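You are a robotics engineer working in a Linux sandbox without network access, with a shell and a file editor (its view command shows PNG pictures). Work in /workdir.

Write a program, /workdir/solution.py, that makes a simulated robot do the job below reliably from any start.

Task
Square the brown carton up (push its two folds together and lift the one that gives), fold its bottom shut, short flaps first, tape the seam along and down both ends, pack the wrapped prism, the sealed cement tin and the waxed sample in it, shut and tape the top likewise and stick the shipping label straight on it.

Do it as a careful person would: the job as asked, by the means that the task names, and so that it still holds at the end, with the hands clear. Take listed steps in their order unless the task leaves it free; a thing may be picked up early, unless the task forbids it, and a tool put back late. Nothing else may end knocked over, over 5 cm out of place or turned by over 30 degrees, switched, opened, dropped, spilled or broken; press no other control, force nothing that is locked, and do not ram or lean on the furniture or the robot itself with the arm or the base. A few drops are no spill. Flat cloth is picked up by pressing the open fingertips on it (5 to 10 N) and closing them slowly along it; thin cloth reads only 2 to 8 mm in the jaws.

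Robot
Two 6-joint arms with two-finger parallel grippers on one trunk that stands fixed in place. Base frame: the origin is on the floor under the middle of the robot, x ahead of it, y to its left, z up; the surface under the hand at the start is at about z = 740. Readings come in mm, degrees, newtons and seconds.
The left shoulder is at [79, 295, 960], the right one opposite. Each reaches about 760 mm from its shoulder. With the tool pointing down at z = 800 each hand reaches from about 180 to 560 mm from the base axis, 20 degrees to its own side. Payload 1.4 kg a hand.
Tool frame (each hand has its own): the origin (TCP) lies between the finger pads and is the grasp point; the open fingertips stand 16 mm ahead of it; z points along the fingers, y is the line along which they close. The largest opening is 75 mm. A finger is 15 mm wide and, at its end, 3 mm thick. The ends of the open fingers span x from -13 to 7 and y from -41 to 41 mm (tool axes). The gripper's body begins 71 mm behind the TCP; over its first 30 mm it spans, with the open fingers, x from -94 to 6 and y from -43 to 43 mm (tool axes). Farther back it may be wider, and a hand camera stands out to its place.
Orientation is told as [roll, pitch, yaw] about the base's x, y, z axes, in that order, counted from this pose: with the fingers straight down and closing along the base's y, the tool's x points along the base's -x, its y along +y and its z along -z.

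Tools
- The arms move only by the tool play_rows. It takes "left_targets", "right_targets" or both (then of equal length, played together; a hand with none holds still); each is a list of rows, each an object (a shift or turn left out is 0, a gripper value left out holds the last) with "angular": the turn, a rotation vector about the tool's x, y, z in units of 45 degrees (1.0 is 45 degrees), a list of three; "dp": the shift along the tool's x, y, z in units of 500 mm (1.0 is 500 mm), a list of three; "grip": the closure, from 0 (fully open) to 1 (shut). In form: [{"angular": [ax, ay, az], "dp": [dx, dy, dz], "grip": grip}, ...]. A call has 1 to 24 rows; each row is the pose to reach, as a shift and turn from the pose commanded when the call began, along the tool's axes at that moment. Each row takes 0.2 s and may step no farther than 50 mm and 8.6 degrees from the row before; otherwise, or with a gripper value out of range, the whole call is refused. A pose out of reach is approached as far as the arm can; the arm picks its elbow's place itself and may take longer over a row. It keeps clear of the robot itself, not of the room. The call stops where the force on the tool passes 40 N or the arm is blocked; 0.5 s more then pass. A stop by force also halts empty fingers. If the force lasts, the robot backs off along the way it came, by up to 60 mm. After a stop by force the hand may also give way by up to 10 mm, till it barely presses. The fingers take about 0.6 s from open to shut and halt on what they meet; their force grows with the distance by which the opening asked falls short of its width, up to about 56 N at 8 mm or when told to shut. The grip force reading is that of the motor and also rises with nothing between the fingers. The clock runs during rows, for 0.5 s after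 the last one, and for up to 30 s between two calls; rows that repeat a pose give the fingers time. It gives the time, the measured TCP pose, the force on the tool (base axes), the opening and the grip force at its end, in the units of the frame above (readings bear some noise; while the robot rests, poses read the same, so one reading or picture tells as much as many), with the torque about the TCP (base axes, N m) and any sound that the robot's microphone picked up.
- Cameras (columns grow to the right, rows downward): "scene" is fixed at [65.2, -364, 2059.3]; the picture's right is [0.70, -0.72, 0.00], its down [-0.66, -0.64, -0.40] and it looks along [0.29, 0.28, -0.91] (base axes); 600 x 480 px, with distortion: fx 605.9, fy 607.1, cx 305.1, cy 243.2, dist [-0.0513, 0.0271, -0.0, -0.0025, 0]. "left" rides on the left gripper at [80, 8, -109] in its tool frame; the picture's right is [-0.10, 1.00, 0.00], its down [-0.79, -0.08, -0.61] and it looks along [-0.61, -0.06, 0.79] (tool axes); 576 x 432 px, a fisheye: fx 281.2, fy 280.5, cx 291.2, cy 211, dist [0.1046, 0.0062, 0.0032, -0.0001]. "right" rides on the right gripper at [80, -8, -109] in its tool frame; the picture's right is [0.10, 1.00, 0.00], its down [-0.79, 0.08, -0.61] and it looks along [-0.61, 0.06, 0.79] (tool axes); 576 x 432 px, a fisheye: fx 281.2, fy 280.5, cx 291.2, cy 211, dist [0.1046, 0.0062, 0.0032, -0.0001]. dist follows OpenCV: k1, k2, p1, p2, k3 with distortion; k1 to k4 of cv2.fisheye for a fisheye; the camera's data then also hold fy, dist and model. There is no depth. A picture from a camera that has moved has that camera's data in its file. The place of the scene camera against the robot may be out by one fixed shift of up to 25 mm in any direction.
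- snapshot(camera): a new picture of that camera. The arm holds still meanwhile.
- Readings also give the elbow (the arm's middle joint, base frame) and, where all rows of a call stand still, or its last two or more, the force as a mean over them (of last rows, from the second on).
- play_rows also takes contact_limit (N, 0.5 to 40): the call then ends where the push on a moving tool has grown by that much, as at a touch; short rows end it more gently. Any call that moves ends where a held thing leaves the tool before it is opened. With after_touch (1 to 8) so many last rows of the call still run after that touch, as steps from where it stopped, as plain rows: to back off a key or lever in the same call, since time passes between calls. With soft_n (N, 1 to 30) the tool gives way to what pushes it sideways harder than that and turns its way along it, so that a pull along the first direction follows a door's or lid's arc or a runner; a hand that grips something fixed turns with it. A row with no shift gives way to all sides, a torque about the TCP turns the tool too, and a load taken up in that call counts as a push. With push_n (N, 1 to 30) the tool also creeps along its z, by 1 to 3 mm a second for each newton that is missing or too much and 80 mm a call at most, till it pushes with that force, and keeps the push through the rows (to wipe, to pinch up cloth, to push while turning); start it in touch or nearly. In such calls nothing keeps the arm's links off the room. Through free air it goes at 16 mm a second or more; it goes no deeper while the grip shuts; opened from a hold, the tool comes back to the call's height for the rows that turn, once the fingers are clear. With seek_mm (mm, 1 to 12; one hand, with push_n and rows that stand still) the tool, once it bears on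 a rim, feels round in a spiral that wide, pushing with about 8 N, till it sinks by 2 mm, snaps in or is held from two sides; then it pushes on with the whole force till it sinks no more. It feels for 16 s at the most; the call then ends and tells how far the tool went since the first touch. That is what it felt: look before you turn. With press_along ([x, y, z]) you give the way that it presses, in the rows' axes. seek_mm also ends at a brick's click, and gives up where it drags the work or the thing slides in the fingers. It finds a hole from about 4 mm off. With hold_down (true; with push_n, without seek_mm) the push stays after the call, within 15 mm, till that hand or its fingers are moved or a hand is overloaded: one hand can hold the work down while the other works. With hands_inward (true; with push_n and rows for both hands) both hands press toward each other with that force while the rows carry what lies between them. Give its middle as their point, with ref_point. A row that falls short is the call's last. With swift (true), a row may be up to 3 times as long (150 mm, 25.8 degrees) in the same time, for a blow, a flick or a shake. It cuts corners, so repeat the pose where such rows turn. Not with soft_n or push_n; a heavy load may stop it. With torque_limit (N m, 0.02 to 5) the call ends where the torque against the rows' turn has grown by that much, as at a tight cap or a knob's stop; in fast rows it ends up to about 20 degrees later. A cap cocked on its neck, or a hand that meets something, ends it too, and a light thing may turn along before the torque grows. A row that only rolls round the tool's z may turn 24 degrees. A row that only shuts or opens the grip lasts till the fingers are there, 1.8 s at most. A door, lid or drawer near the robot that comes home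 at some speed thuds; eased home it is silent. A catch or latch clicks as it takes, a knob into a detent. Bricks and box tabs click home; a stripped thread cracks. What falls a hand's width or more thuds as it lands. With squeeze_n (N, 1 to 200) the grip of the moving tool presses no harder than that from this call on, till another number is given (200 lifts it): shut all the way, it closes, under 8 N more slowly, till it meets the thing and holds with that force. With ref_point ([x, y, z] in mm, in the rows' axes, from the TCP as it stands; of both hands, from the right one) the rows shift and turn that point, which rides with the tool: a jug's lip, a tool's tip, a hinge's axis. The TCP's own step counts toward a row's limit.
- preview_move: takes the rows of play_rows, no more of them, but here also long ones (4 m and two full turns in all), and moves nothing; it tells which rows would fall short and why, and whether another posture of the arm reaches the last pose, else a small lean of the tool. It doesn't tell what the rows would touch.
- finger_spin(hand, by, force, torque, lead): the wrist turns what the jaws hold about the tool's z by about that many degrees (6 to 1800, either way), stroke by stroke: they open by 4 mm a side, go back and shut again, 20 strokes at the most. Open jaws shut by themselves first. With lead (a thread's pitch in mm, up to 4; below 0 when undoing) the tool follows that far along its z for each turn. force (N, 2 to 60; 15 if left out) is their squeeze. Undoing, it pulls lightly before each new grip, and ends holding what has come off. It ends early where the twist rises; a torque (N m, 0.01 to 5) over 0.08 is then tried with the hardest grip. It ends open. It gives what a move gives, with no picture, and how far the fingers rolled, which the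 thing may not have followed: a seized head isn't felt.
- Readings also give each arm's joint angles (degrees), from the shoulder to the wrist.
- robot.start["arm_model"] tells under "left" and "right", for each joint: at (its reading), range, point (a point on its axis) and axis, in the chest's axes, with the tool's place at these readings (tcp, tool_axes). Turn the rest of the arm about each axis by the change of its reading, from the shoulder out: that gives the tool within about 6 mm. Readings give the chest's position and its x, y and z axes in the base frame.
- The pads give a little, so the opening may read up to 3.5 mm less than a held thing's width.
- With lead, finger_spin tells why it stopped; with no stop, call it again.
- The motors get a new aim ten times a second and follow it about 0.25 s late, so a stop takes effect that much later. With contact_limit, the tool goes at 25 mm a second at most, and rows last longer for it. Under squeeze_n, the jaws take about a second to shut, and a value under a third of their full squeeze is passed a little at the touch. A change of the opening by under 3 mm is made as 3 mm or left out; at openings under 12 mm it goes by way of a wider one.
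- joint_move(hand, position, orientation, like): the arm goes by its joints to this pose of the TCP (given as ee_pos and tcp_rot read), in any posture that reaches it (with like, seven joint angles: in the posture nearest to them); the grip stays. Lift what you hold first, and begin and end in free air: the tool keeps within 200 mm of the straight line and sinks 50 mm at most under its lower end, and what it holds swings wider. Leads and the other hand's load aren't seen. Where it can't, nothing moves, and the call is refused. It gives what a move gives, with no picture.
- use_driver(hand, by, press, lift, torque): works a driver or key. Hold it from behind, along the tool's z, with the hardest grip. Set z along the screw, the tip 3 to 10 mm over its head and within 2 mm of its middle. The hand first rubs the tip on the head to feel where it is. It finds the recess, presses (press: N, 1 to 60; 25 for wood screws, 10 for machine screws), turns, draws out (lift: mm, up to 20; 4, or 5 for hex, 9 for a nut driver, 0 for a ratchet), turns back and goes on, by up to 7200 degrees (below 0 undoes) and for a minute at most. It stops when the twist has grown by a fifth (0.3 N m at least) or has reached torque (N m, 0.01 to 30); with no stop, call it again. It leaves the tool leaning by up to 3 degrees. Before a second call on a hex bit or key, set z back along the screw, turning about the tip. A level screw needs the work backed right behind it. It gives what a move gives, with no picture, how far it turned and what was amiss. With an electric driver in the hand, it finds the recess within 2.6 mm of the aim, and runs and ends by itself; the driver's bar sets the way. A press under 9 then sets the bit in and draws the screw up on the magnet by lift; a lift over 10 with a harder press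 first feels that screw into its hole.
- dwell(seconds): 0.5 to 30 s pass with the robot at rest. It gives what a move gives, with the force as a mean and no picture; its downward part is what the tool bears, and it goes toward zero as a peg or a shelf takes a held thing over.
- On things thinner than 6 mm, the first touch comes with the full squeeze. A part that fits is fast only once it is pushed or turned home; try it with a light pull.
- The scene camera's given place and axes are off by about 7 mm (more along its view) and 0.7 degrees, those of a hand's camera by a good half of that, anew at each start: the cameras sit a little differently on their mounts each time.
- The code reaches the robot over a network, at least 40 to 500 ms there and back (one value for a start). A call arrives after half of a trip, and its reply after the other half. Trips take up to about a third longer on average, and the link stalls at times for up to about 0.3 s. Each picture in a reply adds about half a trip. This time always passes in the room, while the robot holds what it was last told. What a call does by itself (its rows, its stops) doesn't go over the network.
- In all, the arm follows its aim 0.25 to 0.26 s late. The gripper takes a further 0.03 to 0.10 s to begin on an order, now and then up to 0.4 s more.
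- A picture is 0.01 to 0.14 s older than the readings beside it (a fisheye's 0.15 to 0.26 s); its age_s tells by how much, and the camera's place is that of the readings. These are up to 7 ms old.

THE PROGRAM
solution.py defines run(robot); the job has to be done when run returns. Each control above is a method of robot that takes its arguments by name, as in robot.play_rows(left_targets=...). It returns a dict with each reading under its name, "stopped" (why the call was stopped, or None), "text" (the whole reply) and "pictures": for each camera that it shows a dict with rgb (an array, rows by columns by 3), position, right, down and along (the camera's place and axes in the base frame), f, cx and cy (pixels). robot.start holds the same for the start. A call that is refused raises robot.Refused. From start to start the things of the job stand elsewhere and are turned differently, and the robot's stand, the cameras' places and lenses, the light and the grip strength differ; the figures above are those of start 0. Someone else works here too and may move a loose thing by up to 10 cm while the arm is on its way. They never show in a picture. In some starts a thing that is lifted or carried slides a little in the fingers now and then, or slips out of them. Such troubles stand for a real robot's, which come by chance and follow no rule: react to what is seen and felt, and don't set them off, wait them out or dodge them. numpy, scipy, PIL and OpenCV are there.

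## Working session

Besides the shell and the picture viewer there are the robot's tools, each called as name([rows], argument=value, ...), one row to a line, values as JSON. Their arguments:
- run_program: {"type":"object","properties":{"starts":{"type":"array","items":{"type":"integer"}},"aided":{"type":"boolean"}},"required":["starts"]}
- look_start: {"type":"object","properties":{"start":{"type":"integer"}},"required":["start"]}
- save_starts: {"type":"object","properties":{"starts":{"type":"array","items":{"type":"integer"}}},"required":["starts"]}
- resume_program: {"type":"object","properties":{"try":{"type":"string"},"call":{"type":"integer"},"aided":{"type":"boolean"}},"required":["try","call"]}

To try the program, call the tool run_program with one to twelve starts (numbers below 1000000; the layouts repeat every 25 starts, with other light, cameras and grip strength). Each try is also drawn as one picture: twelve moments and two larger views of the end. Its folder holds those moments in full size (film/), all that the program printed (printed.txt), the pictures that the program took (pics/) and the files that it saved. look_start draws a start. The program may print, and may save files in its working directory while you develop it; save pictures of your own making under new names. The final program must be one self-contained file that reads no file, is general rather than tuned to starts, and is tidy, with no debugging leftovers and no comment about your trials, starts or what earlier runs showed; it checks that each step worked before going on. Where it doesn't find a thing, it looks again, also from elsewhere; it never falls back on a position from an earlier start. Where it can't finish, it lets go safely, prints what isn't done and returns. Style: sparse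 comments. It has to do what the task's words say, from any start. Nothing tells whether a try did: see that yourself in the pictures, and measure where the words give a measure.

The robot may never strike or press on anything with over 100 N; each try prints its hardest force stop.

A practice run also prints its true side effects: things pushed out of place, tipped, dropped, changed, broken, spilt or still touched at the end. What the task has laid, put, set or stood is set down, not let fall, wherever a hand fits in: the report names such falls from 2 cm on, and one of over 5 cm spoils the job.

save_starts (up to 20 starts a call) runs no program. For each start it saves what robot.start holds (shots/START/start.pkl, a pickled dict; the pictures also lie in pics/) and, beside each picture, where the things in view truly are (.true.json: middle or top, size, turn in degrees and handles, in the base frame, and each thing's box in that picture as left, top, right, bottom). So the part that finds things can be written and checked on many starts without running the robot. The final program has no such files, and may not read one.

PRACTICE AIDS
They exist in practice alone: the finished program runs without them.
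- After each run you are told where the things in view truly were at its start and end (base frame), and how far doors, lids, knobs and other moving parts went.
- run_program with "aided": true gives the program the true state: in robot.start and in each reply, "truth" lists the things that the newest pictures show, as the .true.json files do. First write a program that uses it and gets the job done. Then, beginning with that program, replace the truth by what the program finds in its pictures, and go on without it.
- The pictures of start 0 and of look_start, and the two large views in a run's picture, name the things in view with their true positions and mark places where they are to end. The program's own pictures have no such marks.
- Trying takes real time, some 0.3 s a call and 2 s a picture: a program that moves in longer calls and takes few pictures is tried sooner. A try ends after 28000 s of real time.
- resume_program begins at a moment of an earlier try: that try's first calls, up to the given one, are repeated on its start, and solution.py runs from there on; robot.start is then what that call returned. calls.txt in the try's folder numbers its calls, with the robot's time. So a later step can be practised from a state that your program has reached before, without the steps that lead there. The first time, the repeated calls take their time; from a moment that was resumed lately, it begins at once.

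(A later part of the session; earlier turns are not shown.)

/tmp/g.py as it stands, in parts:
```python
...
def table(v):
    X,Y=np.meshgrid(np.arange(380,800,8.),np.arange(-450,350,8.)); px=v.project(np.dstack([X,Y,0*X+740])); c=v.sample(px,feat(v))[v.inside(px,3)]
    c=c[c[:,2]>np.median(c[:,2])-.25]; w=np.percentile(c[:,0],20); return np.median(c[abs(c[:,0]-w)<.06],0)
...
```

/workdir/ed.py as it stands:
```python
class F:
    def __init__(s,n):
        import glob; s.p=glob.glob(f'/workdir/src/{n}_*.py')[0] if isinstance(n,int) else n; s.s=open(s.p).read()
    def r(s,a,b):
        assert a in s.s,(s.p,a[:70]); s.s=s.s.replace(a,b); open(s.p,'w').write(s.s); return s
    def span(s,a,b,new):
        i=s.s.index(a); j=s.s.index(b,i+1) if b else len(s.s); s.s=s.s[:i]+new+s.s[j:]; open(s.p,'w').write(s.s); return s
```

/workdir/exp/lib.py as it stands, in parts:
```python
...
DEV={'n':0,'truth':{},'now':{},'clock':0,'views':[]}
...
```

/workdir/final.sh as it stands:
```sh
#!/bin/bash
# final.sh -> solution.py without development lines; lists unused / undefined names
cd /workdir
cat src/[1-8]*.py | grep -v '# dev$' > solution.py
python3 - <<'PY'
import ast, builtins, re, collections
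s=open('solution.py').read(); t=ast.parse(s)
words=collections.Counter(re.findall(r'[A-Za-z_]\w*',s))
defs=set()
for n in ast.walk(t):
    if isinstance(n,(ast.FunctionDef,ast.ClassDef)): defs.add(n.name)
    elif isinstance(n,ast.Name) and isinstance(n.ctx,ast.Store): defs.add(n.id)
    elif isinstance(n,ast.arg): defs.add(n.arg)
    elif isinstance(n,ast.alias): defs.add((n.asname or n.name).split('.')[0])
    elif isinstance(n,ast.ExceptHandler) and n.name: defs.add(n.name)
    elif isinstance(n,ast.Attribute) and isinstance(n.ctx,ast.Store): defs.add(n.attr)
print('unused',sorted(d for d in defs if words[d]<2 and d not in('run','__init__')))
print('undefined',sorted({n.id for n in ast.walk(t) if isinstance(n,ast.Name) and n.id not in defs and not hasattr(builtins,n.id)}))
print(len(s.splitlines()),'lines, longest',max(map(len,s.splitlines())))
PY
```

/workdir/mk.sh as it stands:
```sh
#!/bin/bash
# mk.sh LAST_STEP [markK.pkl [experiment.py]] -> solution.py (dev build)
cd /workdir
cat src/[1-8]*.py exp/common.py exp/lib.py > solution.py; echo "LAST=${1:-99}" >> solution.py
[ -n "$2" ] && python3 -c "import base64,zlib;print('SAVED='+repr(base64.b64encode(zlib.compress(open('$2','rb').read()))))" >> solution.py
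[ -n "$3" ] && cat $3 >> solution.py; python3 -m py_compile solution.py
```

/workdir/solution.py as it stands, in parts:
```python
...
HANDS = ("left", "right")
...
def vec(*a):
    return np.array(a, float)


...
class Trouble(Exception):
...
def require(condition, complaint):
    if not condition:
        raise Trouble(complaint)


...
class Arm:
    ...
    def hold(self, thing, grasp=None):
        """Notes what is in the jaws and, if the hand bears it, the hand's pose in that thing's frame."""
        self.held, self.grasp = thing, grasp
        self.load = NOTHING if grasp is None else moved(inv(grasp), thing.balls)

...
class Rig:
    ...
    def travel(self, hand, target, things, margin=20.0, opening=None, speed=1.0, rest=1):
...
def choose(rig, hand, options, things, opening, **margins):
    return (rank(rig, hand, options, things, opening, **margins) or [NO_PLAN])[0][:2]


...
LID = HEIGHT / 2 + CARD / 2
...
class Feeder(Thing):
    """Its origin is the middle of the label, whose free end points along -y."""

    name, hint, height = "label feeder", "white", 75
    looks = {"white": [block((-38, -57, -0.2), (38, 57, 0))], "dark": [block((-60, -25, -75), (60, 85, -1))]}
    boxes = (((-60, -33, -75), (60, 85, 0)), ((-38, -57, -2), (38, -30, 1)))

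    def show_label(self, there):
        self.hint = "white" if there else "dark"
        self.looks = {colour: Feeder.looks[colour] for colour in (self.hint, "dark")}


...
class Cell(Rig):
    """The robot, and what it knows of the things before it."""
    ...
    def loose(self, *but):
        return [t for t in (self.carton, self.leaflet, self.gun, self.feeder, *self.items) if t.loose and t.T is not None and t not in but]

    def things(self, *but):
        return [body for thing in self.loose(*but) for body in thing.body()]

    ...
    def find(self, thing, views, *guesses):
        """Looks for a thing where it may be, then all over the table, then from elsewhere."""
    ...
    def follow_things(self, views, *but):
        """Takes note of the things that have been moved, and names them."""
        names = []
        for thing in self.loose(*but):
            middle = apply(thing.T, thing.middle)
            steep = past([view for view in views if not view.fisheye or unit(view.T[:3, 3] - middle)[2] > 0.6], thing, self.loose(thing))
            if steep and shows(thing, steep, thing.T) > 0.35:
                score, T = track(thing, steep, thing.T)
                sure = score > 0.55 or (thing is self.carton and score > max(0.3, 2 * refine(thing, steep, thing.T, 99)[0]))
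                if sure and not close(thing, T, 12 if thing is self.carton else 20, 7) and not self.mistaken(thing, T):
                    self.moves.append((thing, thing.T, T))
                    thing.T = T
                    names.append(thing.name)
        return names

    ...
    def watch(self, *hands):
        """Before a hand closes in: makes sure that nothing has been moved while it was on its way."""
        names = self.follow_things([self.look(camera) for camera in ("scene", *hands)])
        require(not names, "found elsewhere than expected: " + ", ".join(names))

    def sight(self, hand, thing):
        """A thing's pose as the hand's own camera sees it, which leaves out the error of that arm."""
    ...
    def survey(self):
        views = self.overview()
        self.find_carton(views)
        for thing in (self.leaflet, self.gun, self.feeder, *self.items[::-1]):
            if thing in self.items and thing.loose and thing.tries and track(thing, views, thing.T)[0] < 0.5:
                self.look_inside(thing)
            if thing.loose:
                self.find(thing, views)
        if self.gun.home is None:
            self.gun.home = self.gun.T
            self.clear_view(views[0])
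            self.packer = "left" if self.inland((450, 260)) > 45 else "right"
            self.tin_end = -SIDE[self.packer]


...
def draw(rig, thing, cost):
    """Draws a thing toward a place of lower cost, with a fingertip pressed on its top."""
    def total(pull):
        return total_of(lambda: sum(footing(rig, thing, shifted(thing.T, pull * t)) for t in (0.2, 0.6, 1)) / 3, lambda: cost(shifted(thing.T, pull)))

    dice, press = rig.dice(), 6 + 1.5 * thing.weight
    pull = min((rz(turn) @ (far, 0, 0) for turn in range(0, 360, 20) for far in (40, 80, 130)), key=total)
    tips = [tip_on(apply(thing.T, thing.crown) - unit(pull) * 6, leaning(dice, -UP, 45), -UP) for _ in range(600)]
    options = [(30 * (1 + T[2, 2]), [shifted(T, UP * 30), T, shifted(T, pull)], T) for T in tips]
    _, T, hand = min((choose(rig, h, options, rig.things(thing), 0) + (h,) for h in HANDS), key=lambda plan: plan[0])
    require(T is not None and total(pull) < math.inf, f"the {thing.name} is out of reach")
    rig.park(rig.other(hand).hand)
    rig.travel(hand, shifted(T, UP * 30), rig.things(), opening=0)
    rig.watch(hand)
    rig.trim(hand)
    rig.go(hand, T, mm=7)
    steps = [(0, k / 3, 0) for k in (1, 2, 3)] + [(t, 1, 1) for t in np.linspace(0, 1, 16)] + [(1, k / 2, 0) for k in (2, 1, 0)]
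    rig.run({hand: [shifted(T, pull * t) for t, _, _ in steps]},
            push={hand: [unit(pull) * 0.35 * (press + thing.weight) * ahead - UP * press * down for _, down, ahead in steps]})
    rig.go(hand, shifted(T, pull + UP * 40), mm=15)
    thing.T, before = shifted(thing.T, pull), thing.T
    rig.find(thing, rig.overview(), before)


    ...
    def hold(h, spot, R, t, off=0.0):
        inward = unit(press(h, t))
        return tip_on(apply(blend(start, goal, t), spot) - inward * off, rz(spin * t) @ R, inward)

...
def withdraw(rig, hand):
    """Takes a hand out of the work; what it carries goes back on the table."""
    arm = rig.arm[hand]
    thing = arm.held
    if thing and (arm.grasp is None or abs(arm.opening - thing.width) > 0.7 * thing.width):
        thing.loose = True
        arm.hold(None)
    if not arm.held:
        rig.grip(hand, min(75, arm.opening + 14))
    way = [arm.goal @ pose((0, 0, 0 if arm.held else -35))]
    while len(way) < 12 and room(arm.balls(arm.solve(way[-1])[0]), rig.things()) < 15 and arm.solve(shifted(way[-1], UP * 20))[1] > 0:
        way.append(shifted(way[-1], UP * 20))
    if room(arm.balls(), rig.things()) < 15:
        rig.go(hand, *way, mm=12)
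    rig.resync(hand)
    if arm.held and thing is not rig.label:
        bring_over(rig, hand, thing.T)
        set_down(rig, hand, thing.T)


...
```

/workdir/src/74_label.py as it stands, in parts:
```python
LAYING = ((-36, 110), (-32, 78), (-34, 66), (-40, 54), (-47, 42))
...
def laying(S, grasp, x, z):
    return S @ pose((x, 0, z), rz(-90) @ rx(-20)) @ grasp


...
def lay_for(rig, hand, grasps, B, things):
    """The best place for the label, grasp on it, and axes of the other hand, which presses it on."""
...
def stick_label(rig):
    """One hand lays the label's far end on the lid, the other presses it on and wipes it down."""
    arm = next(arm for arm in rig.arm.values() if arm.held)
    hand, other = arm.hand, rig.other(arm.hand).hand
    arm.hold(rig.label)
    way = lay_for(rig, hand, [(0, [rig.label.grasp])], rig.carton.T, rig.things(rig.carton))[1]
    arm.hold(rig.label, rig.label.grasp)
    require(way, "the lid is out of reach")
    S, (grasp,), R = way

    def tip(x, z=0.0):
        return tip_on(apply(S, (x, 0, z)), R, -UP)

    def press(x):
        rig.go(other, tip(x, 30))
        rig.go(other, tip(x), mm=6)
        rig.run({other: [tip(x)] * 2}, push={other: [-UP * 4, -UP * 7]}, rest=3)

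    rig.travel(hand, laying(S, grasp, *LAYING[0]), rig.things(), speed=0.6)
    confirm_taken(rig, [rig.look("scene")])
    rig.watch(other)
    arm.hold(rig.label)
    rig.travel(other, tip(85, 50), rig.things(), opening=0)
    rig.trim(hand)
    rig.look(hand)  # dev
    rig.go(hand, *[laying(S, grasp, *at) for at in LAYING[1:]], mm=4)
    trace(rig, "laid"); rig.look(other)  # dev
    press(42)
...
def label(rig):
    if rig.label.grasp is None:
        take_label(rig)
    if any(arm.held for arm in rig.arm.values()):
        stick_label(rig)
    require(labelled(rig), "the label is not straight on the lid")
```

```bash
cd /workdir && cat src/65_fold.py src/72_pack.py; cat exp/lib.py | cut -c1-220 | tail -45
```

```text
def astride(B, hand, along, across):
    """Axes of a hand that closes across the seam, leaning inward along it and away from the robot."""
    return B[:3, :3] @ rx(across) @ ry(SIDE[hand] * along) @ axes(-UP, x=(SIDE[hand], 0, 0))


def against(F, R, radius):
    """Pose of a shut hand that touches the outside of a flap at its middle, with its tip or with its side."""
    T = place(apply(F, (0, 0, radius)), R, TIP)
    p = apply(inv(F) @ T, SHUT_FINGERS)
    height = p[:, 0] + 2 * np.maximum(0, p[:, 2] - FLAP)
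    weight = np.exp((height.min() - height) / 2)
    return shifted(T, F[:3, :3] @ (CARD / 2 - height.min(), -weight @ p[:, 1] / weight.sum(), 0))


def overfold(carton):
    """How far the short flaps can be pushed in."""
    return 140 if carton.lower == OPEN else 128


def short_for(rig, B, things):
    last, dice, near = overfold(rig.carton), rig.dice(), wall_plates(B) + flap_plates(B, 1)[2:]

    def touch(h, R, angle, off=0.0):
        F = flap_frame(B, 1, SIDES[0] * SIDE[h], angle)
        return shifted(against(F, R, np.interp(angle, (90, 120), (58, 52))), F[:3, 0] * off)

    def options(h):
        for _ in range(70):
            along, across, spin = dice.uniform((20, -20, -25), (172 - last, 20, 25))
            way = functools.partial(touch, h, astride(B, h, along, across) @ rz(spin))
            yield abs(across) / 5 + abs(spin) / 10, ((way(*at), near) for at in ((0, 15), (50,), (90,), (last,), (65, 70))), way

    return choose_pair(rig, options, things)


def short_cost(rig, B, things):
    return total_of(lambda: short_for(rig, B, things)[0], lambda: truing_for(rig, B, things)[0] - 12 if rig.carton.lower == OPEN else 0)


def truing_for(rig, B, things):
    return choose_pair(rig, lambda h: pinches(rig.carton, int(h == "left"), [B]), things, (38, 38))


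def true_up(rig):
    """Sets the corners square with a pinch on each short flap; askew, the carton would collapse when they are pushed."""
    B = rig.carton.T
    grasps = truing_for(rig, B, rig.things(rig.carton))[1]
    require(grasps, "the short flaps are out of reach")
    above = [B @ grasps[h] @ pose((0, 0, -45)) for h in HANDS]
    for h, T in zip(HANDS, above):
        rig.travel(h, T, rig.things(), opening=38)
    rig.watch()
    rig.trim(*HANDS)
    rig.go_both(*[B @ grasps[h] for h in HANDS], mm=10)
    rig.run({h: [arm.aim] for h, arm in rig.arm.items()}, dict.fromkeys(HANDS, 0), rest=8)
    trace(rig, "trued")  # dev
    require(all(1.2 < arm.opening < 6 for arm in rig.arm.values()), "a short flap is not in the jaws")
    rig.run({h: [arm.aim] for h, arm in rig.arm.items()}, dict.fromkeys(HANDS, 32), rest=2)
    rig.go_both(*[shifted(T, UP * 50 * (1 + T[2, 2])) for T in above], mm=12)
    trace(rig, "left")  # dev


def fold_short(rig):
    """Pushes both short flaps in at once, well past shut, and holds them there till their creases have set."""
    position(rig, short_cost, [(440, -30, -90)], carrying, 20)
    carton, B, last = rig.carton, rig.carton.T, overfold(rig.carton)
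    ways = short_for(rig, B, rig.things(carton))[1]
    require(ways, "the short flaps are out of reach")

    def force(h, angle):
        return -flap_frame(B, 1, SIDES[0] * SIDE[h], angle)[:3, 0] * np.interp(angle, (0, 30), (0, 4))

    if carton.lower == carton.upper == OPEN:
        true_up(rig)
    for h in HANDS:
        rig.travel(h, ways[h](0, 15), rig.things(), opening=0)
    rig.watch()
    rig.trim(*HANDS)
    rig.go_both(*[ways[h](0) for h in HANDS], mm=5)
    angles = np.linspace(0, last, 29)[1:]
    rig.follow({h: [ways[h](a) for a in angles] for h in HANDS}, {h: [force(h, a) for a in angles] for h in HANDS}, 2, 4)
    carton.fold((80, 80) + carton.upper[2:])
    rig.call("dwell", seconds=12)
    trace(rig, f"in {[round(rig.arm[h].miss) for h in HANDS]}")  # dev
    rig.run({h: [ways[h](a, (last - a) / 4) for a in np.linspace(last, 65, 8)] for h in HANDS})
    rig.go_both(*[ways[h](65, 70) for h in HANDS])
    require(not upstanding(rig), "a short flap has not stayed down")


def upstanding(rig):
    """Looks at everything, and gives the flaps that should lie folded in but are seen standing against the table."""
    views, carton, found = rig.review(), rig.carton, []
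    for side, angle in enumerate(carton.upper):
        points = apply(flap_frame(carton.T, 1, SIDES[side], 5), [(0, y, z) for y in range(-60, 61, 10) for z in (45, 55, 65)])
        seen = []
        for view in views:
            eye, px = view.T[:3, 3], view.project(points)
            behind = eye + (points - eye) * (eye[2] - TABLE) / np.maximum(eye[2] - points[:, 2:], 1)
            free = (view.sample(px, clear_of(view, rig.loose(), 4)) > 0.9) & [rig.inland(p) > 25 for p in behind]
            seen += list(view.sample(px, share(view, "card"))[free])
        log("   flap", side, angle, len(seen), round(sum(seen))) if angle and sum(seen) > 2 else 0  # dev
        if angle > 30 and len(seen) > 5 and np.mean(seen) > 0.6:
            found.append(side)
    return found


def spanning(B, tilt, twist, depth):
    """Pose of an open hand with a fingertip on each short flap, leaning away from the far long flap."""
    out = SIDES[2]
    R = B[:3, :3] @ rz(twist) @ axes(out * sind(tilt) - UP * cosd(tilt), x=-out)
    return place(apply(B, out * (108 * sind(tilt) / cosd(tilt) - 66) + UP * (HEIGHT / 2 - depth)), R, TIP)


def span_for(rig, B, things):
    walls = wall_plates(B)
    ways = [(abs(tilt - 23) / 2 + abs(twist) / 2, functools.partial(spanning, B, tilt, twist)) for tilt in (15, 20, 25, 30) for twist in (0, -8, 8)]
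    return choose(rig, "right", [(cost, [way(-95), (way(30), walls)], way) for cost, way in ways], things, 75)


def springback(angle):
    """Where a long flap comes to rest after it has been held at this angle."""
    return round(0.67 * (angle - 12.8))


def crease_for(rig, B, side, things):
    body, end = [carton_body(B, top=HEIGHT / 2 - 12)], SIDES[side][1]
    ways = [(abs(slant - 75) / 10, functools.partial(pinch, B, side, end * 100, end * slant, flip, radius=58))
            for slant in range(45, 106, 5) for flip in (1, -1)]
    stations = ((0, 45), (0,), (22,), (45, 45), (45,), (65,), (80,))
    options = ((cost, ((way(*at), body) for at in stations), way) for cost, way in ways)
    opposite = Box(flap_frame(B, 1, SIDES[5 - side], 45 * (side == 3)), (-5, -118, 0), (5, 118, FLAP))
    return choose(rig, "left", options, things + [opposite], 4)


def crease(rig, side):
    """The left hand pinches a long flap by its end and turns it in, so that it comes to rest half shut."""
    carton, B, left = rig.carton, rig.carton.T, rig.arm["left"]
    way = crease_for(rig, B, side, rig.things(carton))[1]
    require(way, "a long flap is out of reach")

    def turn(start, end):
        angles = np.linspace(start, end, 2 + int(abs(end - start) / 4))[1:]
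        shares = np.minimum(1, (angles - rest) / 14) if end > start else (angles - end) / 50
        wrenches = [np.r_[-UP * 4, B[:3, 0] * SIDES[side][1] * (0.41 - 0.25 * sind(a))] * k for a, k in zip(angles, shares)]
        rig.run({"left": [way(a) for a in angles]}, push={"left": wrenches})
        trace(rig, f"turn {end} {ints(gap(left.now, left.goal))}")  # dev

    rest = reached = carton.upper[side]
    take_flap(rig, "left", way(rest))
    for angle in (30, 46, 62, 80):
        if angle > reached and left.miss < 22:
            turn(reached, angle)
            reached = angle
    free = left.miss < 22
    stays = max(rest, springback(reached if free else reached - 12))
    carton.fold(carton.upper[:side] + (stays,) + carton.upper[side + 1:])
    rig.call("dwell", seconds=4 if free else 0.5)
    turn(reached, stays)
    leave_flap(rig, "left")
    require(free, "a long flap is caught on something")


def fold_long(rig):
    """Folds the long flaps half in; meanwhile the right hand keeps the short ones out of their way."""
    carton = rig.carton
    if 0 < carton.upper[2] < 20:
        fold_short(rig)
    position(rig, closing_cost, taping_place(carton), carrying, 30)
    if carton.upper[2] < 40:
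        span = span_for(rig, carton.T, rig.things(carton))[1]
        require(span, "the short flaps cannot be held down")
        rig.travel("right", span(-95), rig.things(), opening=75)
        rig.watch("right")
        rig.go("right", span(-25), mm=15)
        rig.trim("right")
        rig.go("right", span(30), mm=6)
        crease(rig, 2)
        rig.go("right", span(-95), mm=15)
        rig.review()
    if carton.upper[3] < 40:
        crease(rig, 3)
    standing = [side for side in upstanding(rig) if side > 1]
    carton.fold(tuple(angle * (side not in standing) for side, angle in enumerate(carton.upper)))
    require(not standing, "a long flap has not stayed in")


def closing_cost(rig, B, things):
    return total_of(lambda: span_for(rig, B, things)[0], lambda: crease_for(rig, B, 2, things)[0],
                    lambda: crease_for(rig, B, 3, things)[0], lambda: taping_cost(rig, B, things))


def pin_reach(angle):
    return float(np.interp(angle, (45, 85), (37.5, 24)))


def pinning(B, R, angle, lift=0.0):
    height = HEIGHT / 2 - 0.5 + ((HALF[1] - CARD / 2 - pin_reach(angle)) * cosd(angle) + CARD / 2) / sind(angle)
    return tip_on(apply(B, (-25, 0, height + lift)), R, -UP)


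def pin_for(rig, B, things):
    ways = [(abs(lean - 25) / 3, functools.partial(pinning, B, astride(B, "left", lean, 0))) for lean in range(10, 55, 5)]
    return choose(rig, "left", [(cost, [way(40, 25), (way(90), [carton_body(B, top=LID)])], way) for cost, way in ways], things, 75)


def pin_flaps(rig, pin):
    """The left hand presses both long flaps shut, a finger on each."""
    def force(angle):
        return -UP * 840 * np.clip((angle - 40) / 32, 0, 1) * sind(angle) ** 2 / (HALF[1] - CARD / 2 - pin_reach(angle))

    first = rig.carton.upper[2] - 5
    rig.travel("left", pin(first, 25), rig.things(), opening=2 * pin_reach(first))
    rig.watch("left")
    rig.trim("left")
    rig.go("left", pin(first), mm=8)
    angles = [*np.linspace(40, 90, 14), 90, 90]
    rig.follow({"left": [pin(max(a, first)) for a in angles]}, {"left": [force(a) for a in angles[:-1]] + [force(90) - UP * 4]}, 4, 2,
               [2 * pin_reach(max(a, first)) for a in angles])
    rig.carton.fold(rig.carton.upper[:2] + (springback(90),) * 2)
    _, aside, above = (rig.arm["left"].now - pin(90))[:3, 3] @ rig.carton.T[:3, :3]
    trace(rig, f"pin {aside:.0f} {above:.0f}")  # dev
    require(abs(aside) < 9 and -25 < above < 4, "the long flaps are not pressed shut")


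FLOOR = -LID + 2 * CARD + 0.5


@functools.lru_cache(maxsize=None)
def stowages(hand, item, tin_end):
    """Ways (cost, tilt, hand's pose, item's pose) to set the prism by the far wall, the tin at one end and the sample beside it."""
    tool, dice, found = hand_balls(hand, item.width + 5), np.random.default_rng(0), []
    near = [Box(pose(side * (HALF - CARD + 200)), (-200, -200, -200), (200, 200, RIM)) for side in SIDES]
    near += [Box(pose(), (-110, 28, -60), (110, 75, FLOOR + 40)), Box(pose(), (tin_end * 35, -75, -60), (tin_end * 110, 75, FLOOR + 40))][:item.slot]
    side, leans = (-1, [-9, -4, 3]) if item.slot else (1, [20])
    for tilt, lean, end in itertools.product(item.tilts, leans, (1, -1)):
        def cost(v):
            x, y, yaw = v
            T = pose((end * x, side * y, FLOOR + item.width / 2 * abs(sind(lean)) + 20 * cosd(lean)), rz(yaw) @ rx(side * lean) @ rz(90 - 90 * end))
            P, rest = T @ item.grasp(tilt), pose((end * x, side * (y + lean / 3), FLOOR + 20), rz(yaw))
            tight = min(room(moved(P, tool), near), room(moved(T, item.balls), near) - 2, tin_end * end * x - 52 if item.slot == 1 else 99)
            return max(0, 10 - tight) ** 2 / 3, tilt, P, rest

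        x = np.interp(tilt, (-35, -20, 0, 15, 25), (-60, -38, -6, 18, 45))
        found.append(search(dice, cost, (x, 18 + lean, 0), (8, 4, 6), 150) if item.slot else search(dice, cost, (x, 41, 0), (6, 0, 2), 20))
    return [way for way in found if way[0] < 25]


def way_in(B, P):
    """The hand's poses from above the carton down to P."""
    entry = shifted(P, vec(0, -0.8 * apply(P, (0, 0, -45))[1], 0))
    return [B @ T for T in (shifted(entry, UP * 195), shifted(entry, UP * 75), shifted(P, UP * 50), P)]


def stow_for(rig, hand, item, B, things, picks):
    """The best way into the carton; picks gives the cost of taking the item at each tilt."""
    arm, near, options = rig.arm[hand], flap_plates(B, 1), []
    for cost, tilt, P, rest in stowages(hand, item, rig.tin_end):
        tight = room(arm_balls(hand, ik(hand, B @ P)[0]), near)
        options.append((cost + picks.get(tilt, 0) + max(0, 12 - tight) ** 2 / 4, way_in(B, P), (tilt, P, rest)))
    return choose(rig, hand, [option for option in options if option[0] < 200], things, item.width)


def packing_cost(rig, B, things):
    hand, around, waiting = rig.packer, things + rig.carton.body(B), [item for item in rig.items if not item.packed]
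    return total_of(lambda: sum(stow_for(rig, hand, item, B, things, {})[0] for item in waiting),
                    lambda: sum(min(8, hold_for(rig, hand, item, item.grasps(item.tilts, [0]), item.T, things=around)[0]) for item in waiting))


def pack_for(rig, item, T, spare=()):
    """The best way for an item from the pose T into the carton, if need be once those to spare have been moved."""
    def plan(hand):
        picks = {tilt: hold_for(rig, hand, item, item.grasps([tilt], [0]), T, things=rig.things(item, *spare)) for tilt in item.tilts}
        cost, way = stow_for(rig, hand, item, rig.carton.T, rig.things(rig.carton, item), {tilt: pick[0] for tilt, pick in picks.items()})
        return cost, way and (hand, picks[way[0]][1], *way[1:])

    return cheapest(map(plan, HANDS))


def lay_ready(rig, item):
    """Where an item cannot be taken in a way that fits into the carton, lays it where it can."""
    loosen(rig, item)
    here, others = pack_for(rig, item, item.T)[0], [other for other in rig.items if other is not item]
    if here > 40:
        there, goal = item_place(rig, item, lambda T: pack_for(rig, item, T, others)[0], others)
        log("   ready", item.name, round(min(here, 999)), goal is not None and where(goal), round(min(there, 999)))  # dev
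        if there + 10 < here:
            make_room(rig, [rig.carton.T], Balls(moved(goal, item.balls + (0, 0, 0, 30))), but=item)
            if there + 10 < pack_for(rig, item, item.T)[0]:
                shift_item(rig, item, goal)


def lower_in(rig, hand, way, aside):
    """Lowers what the hand holds, further aside each time that it is held up. Gives how far short it ends."""
    arm = rig.arm[hand]
    for mm in (3, 8, 12):
        rig.go(hand, shifted(way[2], aside * mm), mm=12)
        rig.trim(hand, tries=1)
        rig.go(hand, shifted(way[3], aside * mm), mm=7, rest=2)
        trace(rig, f"down {ints((arm.now - arm.goal)[:3, 3])}")  # dev
        if (arm.now - arm.goal)[2, 3] < 9:
            break
    return (arm.now - arm.goal)[2, 3]


def pack(rig, slot):
    carton, item = rig.carton, rig.items[slot]
    if item.packed:
        return
    if carton.T[2, 2] < 0.9 or pack_for(rig, item, item.T)[0] > 40:
        position(rig, packing_cost, [PACKING_PLACE[rig.packer]], carrying, 50)
    lay_ready(rig, item)
    cost, way = pack_for(rig, item, item.T)
    if not way:
        rig.packer = rig.other(rig.packer).hand
    require(way, f"no way to pack the {item.name}")
    hand, grasp, P, rest = way
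    log("pack", item.name, hand, round(cost), ints(rest[:2, 3]))  # dev
    arm, way = rig.arm[hand], way_in(carton.T, P)
    take(rig, hand, item, grasp)
    item.tries += 1
    rig.go(hand, from_above(arm.goal)[0], mm=12)
    rig.travel(hand, way[0], rig.things(), speed=0.7)
    rig.watch()
    rig.trim(hand)
    rig.go(hand, way[1], mm=15)
    short = lower_in(rig, hand, way, -carton.T[:3, 1] * (slot > 0))
    require(short < (48 if slot and item.tries > 3 else 16), f"the {item.name} does not go down into the carton")
    arm.hold(None)
    item.loose = True
    rig.go(hand, shifted(arm.goal, UP * max(0, short - 6)), rest=0)
    rig.grip(hand, min(75, arm.opening + 10))
    out = arm.goal @ pose((0, 0, -25))
    rig.go(hand, out, way[1] @ pose((0, 0, -25)), shifted(way[0] @ pose((0, 0, -25)), -UP * 20), mm=12)
    rig.look_inside(item, [rig.look(hand)])
    dev_found(rig, item, 1, carton.T @ rest, "in")  # dev
    require(item.packed, f"the {item.name} is not in the carton")
    rig.review()
LOG=open('log.txt','w')
DEV={'n':0,'truth':{},'now':{},'clock':0,'views':[]}
def log(*a):
    print(*a,file=LOG); LOG.flush()
def dev_reply(rig,name,reply):
    DEV['n']+=1; DEV['clock']=reply.get('clock',DEV['clock']); DEV['last']=reply
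    if name=='snapshot': DEV['now']={t['name']:t for t in reply.get('truth',[]) or []}; DEV['truth'].update(DEV['now'])
    else: DEV['truth']={}
def dev_view(rig,view):
    DEV['views'].append({**{k:x for k,x in vars(view).items() if k!='rgb'},'shares':{},'clear':(view.clear*255).astype(np.uint8),'n':DEV['n'],'truth':DEV['now'],'step':DEV['step'],'state':freeze(rig)})
def dev_reach(arm,path):
    sp=[(arm.solve(p)[1],k) for k,p in enumerate(path) if np.ndim(p)==2]
    if sp and min(sp)[0]<-1: log('!! spare',arm.hand,round(min(sp)[0],1),ints(arm.solve(path[min(sp)[1]])[0]))
def dev_moved(rig,hands,r):
    extra=[l for l in r['text'].split('\n') if l and not l.startswith(('stops so','hardest press','left_','right_','clock','chest','left joints','right joints'))]
    if all(l.startswith('heard') for l in extra): print(*[l[7:] for l in extra],end=' '*len(extra),file=LOG)
    else: log('!!',DEV['n'],[l[:130] for l in extra])
def dev_found(rig,thing,score,T,note=''):
    P=true_pose(thing,DEV['truth']); o=off(thing,T,P)
    if note or score<.55 or (o!='?' and max(abs(int(x)) for x in o.split())>5): log('   ',note or 'saw',DEV['n'],thing.name,f'{score:.2f}',T is not None and where(T),'err',o)
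def trace(rig,name=''):
    if DEV['aided']: rig.look('scene')
    B,th=truth_box(DEV['now']); P=true_pose(rig.carton,DEV['now'])
    log('  ',name,f"#{DEV['n']}",*([] if P is None else[f'th {th:.0f} off',ints((inv(rig.carton.T)@P)[:3,3]),'rot',ints(rotlog((inv(rig.carton.T)@P)[:3,:3])),flaps(DEV['now'])]))
def dev_trouble(rig,t):
    if isinstance(t,rig.robot.Refused): DEV['n']+=1
    log('TROUBLE',DEV['n'],t,[f.name for f in traceback.extract_tb(t.__traceback__)][1:-1])
def run(robot):
    rig=Cell(robot); first=0; DEV['aided']='truth' in robot.start; DEV['step']=0
    if 'SAVED' in globals():
        x=thaw(rig,zlib.decompress(base64.b64decode(SAVED))); first,DEV['n']=x['k'],x['n']
        if 'left_ee_pos' in robot.start:
            for a in rig.arm.values(): a.read(robot.start)
    try:
        if 'main' in globals(): main(rig)
        else:
          for k,(name,step) in list(enumerate(STEPS))[first:]:
            open(f'mark{k}.pkl','wb').write(freeze(rig,k=k,n=DEV['n'])); DEV['step']=k
            log(f"== {k} {name} #{DEV['n']} t{DEV['clock']:.0f} cpu{time.process_time():.0f}",*([f"th {truth_box(DEV['truth'])[1]:.0f}",flaps(DEV['truth'])] if k>2 and DEV['aided'] else []))
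            if k>LAST: break
            if not attempt(rig,step): log('FAILED',name); attempt(rig,let_go); break
          else: log('DONE',f"#{DEV['n']} t{DEV['clock']:.0f}")
    except Exception: log(traceback.format_exc()[-900:])
    open('views.z','wb').write(zlib.compress(pickle.dumps(DEV['views']),1))
```

```bash
cd /workdir && sed -n 1,135p src/48_things.py; grep -n "show_label\|\"dark\"" src/*.py exp/drypatch.py
```

```text
LENGTH, WIDTH, HEIGHT, FLAP, CARD = 220.0, 150.0, 101.0, 76.0, 3.5
HALF = vec(LENGTH / 2 + CARD, WIDTH / 2 + CARD, HEIGHT / 2)
RIM = HEIGHT / 2 + FLAP
LID = HEIGHT / 2 + CARD / 2
SIDES = [vec(1, 0, 0), vec(-1, 0, 0), vec(0, 1, 0), vec(0, -1, 0)]
SEAM = [(x, 0, LID) for x in range(-100, 101, 5)]
OPEN, SHUT = (0, 0, 0, 0), (90, 90, 90, 90)


def on_table(x, y, yaw, height=0.0):
    return pose((x, y, TABLE + height), rz(yaw))


def heading(T):
    return atan2d(T[1, 0], T[0, 0])


def block(low, high):
    return np.array(list(itertools.product(*zip(low, high))), float)


def cylinder(x, y, radius, low, high):
    return np.array([(x + radius * cosd(a), y + radius * sind(a), z) for a in range(0, 360, 15) for z in (low, high)])


def slab(section, half):
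    return np.array([(x, y, z) for x, z in section for y in (-half, half)], float)


def flap_frame(B, end, side, angle):
    """A flap's pose: its origin in the middle of its crease, z along it to its edge, x out of its outer face."""
    out = UP * end
    at = side * (HALF - CARD / 2) + out * (HEIGHT / 2 - 0.5 - CARD * abs(side[0]))
    return B @ pose(at, axes(out * cosd(angle) - side * sind(angle), x=side * cosd(angle) + out * sind(angle)))


def flap_plates(B, end, angles=OPEN, thick=CARD):
    return [Box(flap_frame(B, end, side, angle), (-thick / 2, -half, 0), (thick / 2, half, FLAP))
            for side, angle, half in zip(SIDES, angles, (72, 72, 107, 107))]


def wall_plates(B):
    return [Box(B, side * (HALF - CARD) - HALF * (1 - abs(side)), side * HALF + HALF * (1 - abs(side))) for side in SIDES]


def carton_body(B, bottom=RIM, top=RIM):
    return Box(B, (-HALF[0], -HALF[1], -bottom), (HALF[0], HALF[1], top))


def grounded(B, bottom=RIM, top=RIM):
    """The carton's pose, raised or lowered till it touches the table."""
    low = np.abs(B[2, :2]) @ HALF[:2] + max(B[2, 2] * bottom, -B[2, 2] * top)
    return pose((B[0, 3], B[1, 3], TABLE + low), B[:3, :3])


@functools.lru_cache(maxsize=None)
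def wire(boxes):
    """Points along the edges of boxes, as balls."""
    ends = [(a, b) for box in boxes for a, b in itertools.combinations(block(*box), 2) if np.count_nonzero(a - b) == 1]
    return np.pad(np.vstack([np.linspace(a, b, 2 + int(norm(a - b) / 25)) for a, b in ends]), ((0, 0), (0, 1)))


class Thing:
    """Something on the table. `looks` gives its convex solids by colour, `hint` the colour to search for, `period` its symmetry."""

    T, loose, height, period, middle, main_parts = None, True, 0, 360, vec(0, 0, 0), 1

    def at(self, x, y, yaw):
        return on_table(x, y, yaw, self.height)

    def stances(self):
        """The ways in which it may rest on the table."""
        return [self.at(0, 0, 0)]

    def body(self, T=None):
        return [Box(self.T if T is None else T, *box) for box in self.boxes]

    def distance(self, T, other):
        """How far from another thing it would be at the pose T."""
        return min(room(moved(T, wire(self.boxes)), other.body()), room(moved(other.T, wire(other.boxes)), self.body(T)))


class Blank(Thing):
    """The carton till it is square. Its origin lies under the middle of its lowest wall; the top flaps point along +y."""

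    name, hint, weight, middle, main_parts = "carton", "card", 1.5, vec(75, 0, 0), 4

    def __init__(self, corner=0):
        self.tries = 0
        self.open_to(corner)

    @staticmethod
    def solids(corner):
        if corner < 6:
            walls = [(-110, 0), (110, 0), (260, 5), (260, 13), (40, 13), (-110, 7)]
            short = [(-107, 0), (110, 0), (257, 6), (257, 13), (40, 12), (-107, 6)]
            return {"card": [slab(walls, HEIGHT / 2), slab(short, RIM - 4),
                             block((-107, -RIM, 0), (107, RIM, CARD)), block((43, -RIM, 9), (257, RIM, 13))]}
        x, rise = LENGTH / 2 + CARD * sind(corner), vec(WIDTH * cosd(corner), WIDTH * sind(corner) + 2 * CARD)
        folds = np.array([(-x, 0), (x, 0), (x, 0) + rise, (-x, 0) + rise])
        inner = folds + (rise / 2 - folds) * 0.04
        return {"card": [slab([folds[k - 1], folds[k], inner[k], inner[k - 1]], RIM - 4 * (1 - k % 2)) for k in range(4)]}

    def open_to(self, corner):
        self.corner, self.looks = corner, self.solids(corner)
        corners = np.vstack(self.looks["card"])
        self.boxes = ((tuple(corners.min(0)), tuple(corners.max(0))),)


class Carton(Thing):
    """The squared carton: x along it, z out of the end that is being worked on. `upper` holds that end's flap angles."""

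    name, hint, period, main_parts, tapings = "carton", "card", 180, 8, 0

    def __init__(self, T, lower):
        self.T, self.lower, self.weight = T, lower, Blank.weight
        self.height = self.bottom = RIM if lower == OPEN else LID
        self.fold(OPEN)

    def solids(self, upper):
        plates = wall_plates(pose()) + flap_plates(pose(), 1, upper) + flap_plates(pose(), -1, self.lower)
        return {"card": [block(-p.half, p.half) @ p.R.T + p.mid for p in plates]}

    def stances(self):
        return [grounded(pose(R=R), self.bottom, self.top) for R in (rx(0), rx(90), rx(-90), ry(90), ry(-90))]

    def fold(self, upper):
        self.upper, self.looks, self.top = upper, self.solids(upper), LID + (RIM - LID) * cosd(min(upper))
        self.boxes = (((-HALF[0], -HALF[1], -self.bottom), (HALF[0], HALF[1], self.top)),)


class Item(Thing):
    """A thing to be packed. Its pose is that of its middle; `patch` is the area of its top that has the hint's colour."""
src/48_things.py:196:    looks = {"white": [block((-38, -57, -0.2), (38, 57, 0))], "dark": [block((-60, -25, -75), (60, 85, -1))]}
src/48_things.py:199:    def show_label(self, there):
src/48_things.py:200:        self.hint = "white" if there else "dark"
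src/48_things.py:201:        self.looks = {colour: Feeder.looks[colour] for colour in (self.hint, "dark")}
src/50_sight.py:17:    "dark": lambda w, g, l: ramp(l, -0.12, -0.42) * ramp(np.abs(w - 0.1), 0.25, 0.12),
src/74_label.py:86:    feeder.show_label(waiting)
```

```bash
cd /workdir && cat > /tmp/e.py <<'EOF'
from ed import F
F(48).r('''    boxes = (((-60, -33, -75), (60, 85, 0)), ((-38, -57, -2), (38, -30, 1)))

    def show_label(self, there):
        self.hint = "white" if there else "dark"
        self.looks = {colour: Feeder.looks[colour] for colour in (self.hint, "dark")}
''','''    boxes = (((-60, -33, -75), (60, 85, 0)), ((-38, -57, -2), (38, -30, 1)))
''')
F(48).r('''name, hint, period, main_parts, tapings = "carton", "card", 180, 8, 0''','''name, hint, period, main_parts, crown, tapings = "carton", "card", 180, 8, vec(0, 0, LID), 0''')
F(55).r('''    def things(self, *but):
''','''    def watched(self, *but):
        """The loose things that are kept track of; without its label, the feeder is too plain for that."""
        return self.loose(*but, None if self.label.grasp is None else self.feeder)

    def things(self, *but):
''')
F(55).r('''        for thing in self.loose(*but):
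            middle =''','''        for thing in self.watched(*but):
            middle =''')
F(55).r('''            if thing.loose:
                self.find(thing, views)''','''            if thing.T is None or thing in self.watched():
                self.find(thing, views)''')
F(74).r('''    feeder.show_label(waiting)
''','')
F(74).r('''    arm.hold(rig.label)
    way = lay_for(rig, hand, [(0, [rig.label.grasp])], rig.carton.T, rig.things(rig.carton))[1]
    arm.hold(rig.label, rig.label.grasp)
    require(way, "the lid is out of reach")
    S, (grasp,), R = way

    def tip''','''
    def plan(B):
        arm.hold(rig.label)
        found = lay_for(rig, hand, [(0, [rig.label.grasp])], B, rig.things(rig.carton))
        arm.hold(rig.label, rig.label.grasp)
        return found

    def tip''')
F(74).r('''    rig.travel(hand, laying(S, grasp, *LAYING[0]), rig.things(), speed=0.6)
''','''    if not plan(rig.carton.T)[1]:
        draw(rig, rig.carton, lambda B: plan(B)[0])
    way = plan(rig.carton.T)[1]
    require(way, "the lid is out of reach")
    S, (grasp,), R = way
    rig.travel(hand, laying(S, grasp, *LAYING[0]), rig.things(), speed=0.6)
''')
F(57).r('''    _, T, hand = min((choose(rig, h, options, rig.things(thing), 0) + (h,) for h in HANDS), key=lambda plan: plan[0])''',
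'''    _, T, hand = min((choose(rig, h, options, rig.things(thing), 0) + (h,) for h in HANDS if not rig.arm[h].held), key=lambda plan: plan[0])''')
F(80).r('''    """Takes a hand out of the work; what it carries goes back on the table."""
    arm = rig.arm[hand]
    thing = arm.held
    if thing and (''','''    """Takes a hand out of the work. What it carries goes back on the table, but for the label, which would stick there."""
    arm = rig.arm[hand]
    thing = arm.held
    if thing is rig.label:
        arm.hold(thing, thing.grasp)
    elif thing and (''')
EOF
PYTHONPATH=. python3 /tmp/e.py
cat > exp/inject.py <<'EOF'
# raises a false alarm at watch()/sight() sites to exercise the program's own recovery
_dice=np.random.default_rng(int(time.time())); _done=set()
def _alarm():
    f=sys._getframe(2); site=(DEV['step'],f.f_code.co_name,f.f_back.f_code.co_name,f.f_back.f_back.f_lineno if f.f_back.f_code.co_name=='crease' else 0)
    if site not in _done:
        _done.add(site)
        if _dice.random()<(1 if 'label' in site[1] else SHARE): raise Trouble('INJECTED')
def _wrap(fn):
    def g(*a):
        r=fn(*a); _alarm(); return r
    return g
Cell.watch=_wrap(Cell.watch); Cell.sight=_wrap(Cell.sight); SHARE=.7
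EOF
./mk.sh 99 && cat exp/inject.py >> solution.py && python3 -m py_compile solution.py; sed -n 86,125p src/74_label.py
```

```text
    require(not waiting, "the label is still on the feeder")


def stick_label(rig):
    """One hand lays the label's far end on the lid, the other presses it on and wipes it down."""
    arm = next(arm for arm in rig.arm.values() if arm.held)
    hand, other = arm.hand, rig.other(arm.hand).hand

    def plan(B):
        arm.hold(rig.label)
        found = lay_for(rig, hand, [(0, [rig.label.grasp])], B, rig.things(rig.carton))
        arm.hold(rig.label, rig.label.grasp)
        return found

    def tip(x, z=0.0):
        return tip_on(apply(S, (x, 0, z)), R, -UP)

    def press(x):
        rig.go(other, tip(x, 30))
        rig.go(other, tip(x), mm=6)
        rig.run({other: [tip(x)] * 2}, push={other: [-UP * 4, -UP * 7]}, rest=3)

    if not plan(rig.carton.T)[1]:
        draw(rig, rig.carton, lambda B: plan(B)[0])
    way = plan(rig.carton.T)[1]
    require(way, "the lid is out of reach")
    S, (grasp,), R = way
    rig.travel(hand, laying(S, grasp, *LAYING[0]), rig.things(), speed=0.6)
    confirm_taken(rig, [rig.look("scene")])
    rig.watch(other)
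    arm.hold(rig.label)
    rig.travel(other, tip(85, 50), rig.things(), opening=0)
    rig.trim(hand)
    rig.look(hand)  # dev
    rig.go(hand, *[laying(S, grasp, *at) for at in LAYING[1:]], mm=4)
    trace(rig, "laid"); rig.look(other)  # dev
    press(42)
    arm.hold(None)
    rig.grip(hand, 10)
    rig.go(hand, laying(S, grasp, *LEAVING), mm=5)
```

run_program(starts=[152,146,142], aided=true)

```text
start 152: the program ran to its end; ended at 1724 s after 873 calls; force stops 0; side effects: none; picture: runs/151_start152/film.png
truly, at the start (base frame, mm): brown carton middle [505.0, -133.0, 742.0], turned -105.0 degrees; wrapped prism middle [339.0, 186.0, 760.0], turned -64.0 degrees; brown carton inside top [462.0, -121.0, 818.0], turned -105.0 degrees; sealed cement tin middle [452.0, 117.0, 760.0], turned -133.0 degrees; waxed sample middle [478.0, 206.0, 760.0], turned 18.0 degrees; shipping label middle [616.0, 123.0, 815.0], turned -121.0 degrees; brown carton front bottom flap middle [419.0, -109.0, 742.0], turned to 0.0 degrees (shut 90.0, open 0.0); brown carton left bottom flap middle [432.0, -76.0, 748.0], turned to 0.0 degrees (shut 90.0, open 0.0); brown carton back bottom flap middle [380.0, -254.0, 751.0], turned to 0.0 degrees (shut 90.0, open 0.0); brown carton left wall middle [514.0, -99.0, 748.0], turned to 2.0 degrees (shut 90.0, open 0.0); brown carton back wall middle [465.0, -277.0, 751.0], turned to 178.0 degrees (shut 90.0, open 0.0); brown carton left top flap middle [596.0, -121.0, 748.0], turned to 0.0 degrees (shut 90.0, open 0.0); brown carton front top flap middle [591.0, -156.0, 742.0], turned to 0.0 degrees (shut 90.0, open 0.0); label feeder middle [638.0, 109.0, 777.0], turned -121.0 degrees; brown carton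 back top flap middle [551.0, -301.0, 751.0], turned to 0.0 degrees (shut 90.0, open 0.0)
truly, at the end (base frame, mm): brown carton middle [438.0, -276.0, 792.0], turned 107.0 degrees; shipping label middle [532.0, -248.0, 845.0], turned -160.0 degrees; brown carton front top flap middle [474.0, -265.0, 843.0], turned to 90.2 degrees (shut 90.0, open 0.0); brown carton left top flap middle [533.0, -323.0, 839.0], turned to 89.9 degrees (shut 90.0, open 0.0); red tape gun middle [533.0, -537.0, 769.0], turned 31.0 degrees; brown carton left wall middle [544.0, -359.0, 792.0], turned to 89.2 degrees (shut 90.0, open 0.0)
truly, parts that move: brown carton front bottom flap turns from 90 (shut) to 0 (open) degrees: 0 at the start, -0.7 to 90.3 on the way, 90 at the end; brown carton left bottom flap turns from 90 (shut) to 0 (open) degrees: 0 at the start, -0.1 to 136.9 on the way, 89.7 at the end; brown carton back bottom flap turns from 90 (shut) to 0 (open) degrees: 0 at the start, -1.3 to 90 on the way, 90 at the end; brown carton left wall turns from 90 (shut) to 0 (open) degrees: 2 at the start, 2 to 135 on the way, 89.2 at the end; brown carton back wall turns from 90 (shut) to 0 (open) degrees: 178 at the start, 45 to 178 on the way, 90.8 at the end; brown carton left top flap turns from 90 (shut) to 0 (open) degrees: 0 at the start, 0 to 123.6 on the way, 89.9 at the end; brown carton front top flap turns from 90 (shut) to 0 (open) degrees: 0 at the start, -1.5 to 90.3 on the way, 90.2 at the end; brown carton back top flap turns from 90 (shut) to 0 (open) degrees: 0 at the start, -0.5 to 90.3 on the way, 90.3 at the end
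setback: INJECTED
setback: INJECTED
setback: INJECTED
setback: INJECTED
setback: INJECTED
setback: INJECTED
setback: INJECTED
setback: INJECTED
setback: INJECTED
setback: INJECTED
setback: INJECTED
setback: INJECTED
setback: INJECTED
setback: INJECTED
setback: INJECTED
setback: INJECTED
setback: INJECTED
setback: INJECTED
setback: INJECTED
setback: INJECTED

start 146: the program ran to its end; ended at 1834 s after 937 calls; force stops 0; side effects: none; picture: runs/151_start146/film.png
truly, at the start (base frame, mm): brown carton middle [467.0, -141.0, 742.0], turned -103.0 degrees; wrapped prism middle [320.0, 113.0, 760.0], turned 85.0 degrees; brown carton inside top [424.0, -132.0, 818.0], turned -103.0 degrees; sealed cement tin middle [401.0, 42.0, 760.0], turned -87.0 degrees; waxed sample middle [513.0, 201.0, 760.0], turned 108.0 degrees; shipping label middle [539.0, 83.0, 815.0], turned -87.0 degrees; brown carton front bottom flap middle [380.0, -122.0, 742.0], turned to 0.0 degrees (shut 90.0, open 0.0); brown carton left bottom flap middle [392.0, -88.0, 748.0], turned to 0.0 degrees (shut 90.0, open 0.0); brown carton back bottom flap middle [347.0, -268.0, 751.0], turned to 0.0 degrees (shut 90.0, open 0.0); brown carton left wall middle [475.0, -107.0, 748.0], turned to 2.0 degrees (shut 90.0, open 0.0); brown carton back wall middle [434.0, -288.0, 751.0], turned to 178.0 degrees (shut 90.0, open 0.0); label feeder middle [565.0, 84.0, 777.0], turned -87.0 degrees; brown carton left top flap middle [558.0, -126.0, 748.0], turned to 0.0 degrees (shut 90.0, open 0.0); brown carton front top flap middle [554.0, -161.0, 742.0], turned to 0.0 degrees (shut 90.0, open 0.0); brown carton back top flap middle [521.0, -307.0, 751.0], turned to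 0.0 degrees (shut 90.0, open 0.0)
truly, at the end (base frame, mm): brown carton middle [454.0, -299.0, 792.0], turned 120.0 degrees; shipping label middle [540.0, -244.0, 845.0], turned -148.0 degrees; red tape gun middle [479.0, -533.0, 769.0], turned 15.0 degrees; brown carton front top flap middle [487.0, -280.0, 843.0], turned to 90.2 degrees (shut 90.0, open 0.0); brown carton left top flap middle [556.0, -323.0, 839.0], turned to 90.0 degrees (shut 90.0, open 0.0)
truly, parts that move: brown carton front bottom flap turns from 90 (shut) to 0 (open) degrees: 0 at the start, -0.5 to 90.3 on the way, 90 at the end; brown carton left bottom flap turns from 90 (shut) to 0 (open) degrees: 0 at the start, 0 to 135.9 on the way, 89.7 at the end; brown carton back bottom flap turns from 90 (shut) to 0 (open) degrees: 0 at the start, -3.2 to 90.3 on the way, 90 at the end; brown carton left wall turns from 90 (shut) to 0 (open) degrees: 2 at the start, 2 to 135 on the way, 89.1 at the end; brown carton back wall turns from 90 (shut) to 0 (open) degrees: 178 at the start, 45 to 178 on the way, 90.9 at the end; brown carton left top flap turns from 90 (shut) to 0 (open) degrees: 0 at the start, 0 to 118.5 on the way, 90 at the end; brown carton front top flap turns from 90 (shut) to 0 (open) degrees: 0 at the start, -1.5 to 90.3 on the way, 90.2 at the end; brown carton back top flap turns from 90 (shut) to 0 (open) degrees: 0 at the start, -0.4 to 90.3 on the way, 90.3 at the end
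setback: stopped in row 8 (left hand): the held thing left the tool; the commanded pose is now the measured one
setback: the right hand has slipped off the fold
setback: INJECTED
setback: INJECTED
setback: INJECTED
setback: INJECTED
setback: INJECTED
setback: INJECTED
setback: INJECTED
setback: INJECTED
setback: INJECTED
setback: INJECTED
setback: INJECTED
setback: INJECTED
setback: INJECTED
setback: INJECTED
setback: INJECTED
setback: INJECTED
setback: INJECTED
setback: stopped in row 9 (right hand): the held thing left the tool; the commanded pose is now the measured one
setback: INJECTED
setback: INJECTED

start 142: the program ran to its end; ended at 2450 s after 1181 calls; force stops 0; side effects: none; picture: runs/151_start142/film.png
truly, at the start (base frame, mm): wrapped prism middle [342.0, 297.0, 760.0], turned -92.0 degrees; brown carton inside top [418.0, 16.0, 818.0], turned -86.0 degrees; sealed cement tin middle [452.0, 189.0, 760.0], turned -76.0 degrees; waxed sample middle [432.0, 328.0, 760.0], turned 29.0 degrees; shipping label middle [562.0, 278.0, 815.0], turned -74.0 degrees; brown carton front bottom flap middle [374.0, 14.0, 742.0], turned to 0.0 degrees (shut 90.0, open 0.0); brown carton left bottom flap middle [375.0, 49.0, 748.0], turned to 0.0 degrees (shut 90.0, open 0.0); brown carton back bottom flap middle [383.0, -136.0, 751.0], turned to 0.0 degrees (shut 90.0, open 0.0); brown carton right bottom flap middle [389.0, -171.0, 744.0], turned to -0.0 degrees (shut 90.0, open 0.0); brown carton left wall middle [460.0, 54.0, 748.0], turned to 2.0 degrees (shut 90.0, open 0.0); brown carton back wall middle [472.0, -130.0, 751.0], turned to 178.0 degrees (shut 90.0, open 0.0); brown carton right wall middle [474.0, -166.0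, 744.0], turned to 2.0 degrees (shut 90.0, open 0.0); brown carton left top flap middle [545.0, 59.0, 748.0], turned to 0.0 degrees (shut 90.0, open 0.0); label feeder middle [587.0, 285.0, 777.0], turned -74.0 degrees; brown carton front top flap middle [551.0, 25.0, 742.0], turned to 0.0 degrees (shut 90.0, open 0.0); brown carton back top flap middle [560.0, -125.0, 751.0], turned to 0.0 degrees (shut 90.0, open 0.0)
truly, at the end (base frame, mm): brown carton middle [448.0, -220.0, 792.0], turned 102.0 degrees; shipping label middle [501.0, -204.0, 845.0], turned -167.0 degrees; label feeder middle [587.0, 285.0, 777.0], turned -74.0 degrees
truly, parts that move: brown carton front bottom flap turns from 90 (shut) to 0 (open) degrees: 0 at the start, -0.5 to 90.3 on the way, 90 at the end; brown carton left bottom flap turns from 90 (shut) to 0 (open) degrees: 0 at the start, -0.1 to 136.6 on the way, 89.7 at the end; brown carton back bottom flap turns from 90 (shut) to 0 (open) degrees: 0 at the start, -1.4 to 90.3 on the way, 90 at the end; brown carton right bottom flap turns from 90 (shut) to 0 (open) degrees: -0 at the start, -0.1 to 140 on the way, 89.7 at the end; brown carton left wall turns from 90 (shut) to 0 (open) degrees: 2 at the start, 2 to 135 on the way, 89.4 at the end; brown carton back wall turns from 90 (shut) to 0 (open) degrees: 178 at the start, 45 to 178 on the way, 90.6 at the end; brown carton right wall turns from 90 (shut) to 0 (open) degrees: 2 at the start, 2 to 135 on the way, 89.4 at the end; brown carton left top flap turns from 90 (shut) to 0 (open) degrees: 0 at the start, 0 to 123.8 on the way, 89.9 at the end
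setback: INJECTED
setback: the right hand has slipped off the fold
setback: INJECTED
setback: INJECTED
setback: INJECTED
setback: INJECTED
setback: INJECTED
setback: INJECTED
setback: INJECTED
setback: the tape gun has been held up
setback: INJECTED
setback: INJECTED
setback: INJECTED
setback: INJECTED
setback: INJECTED
setback: INJECTED
setback: INJECTED
setback: the waxed sample is not in the jaws
setback: INJECTED
setback: INJECTED
setback: INJECTED
setback: INJECTED
setback: INJECTED
setback: INJECTED
setback: INJECTED
setback: INJECTED
setback: INJECTED
setback: stopped in row 8 (right hand): the held thing left the tool; the commanded pose is now the measured one
```

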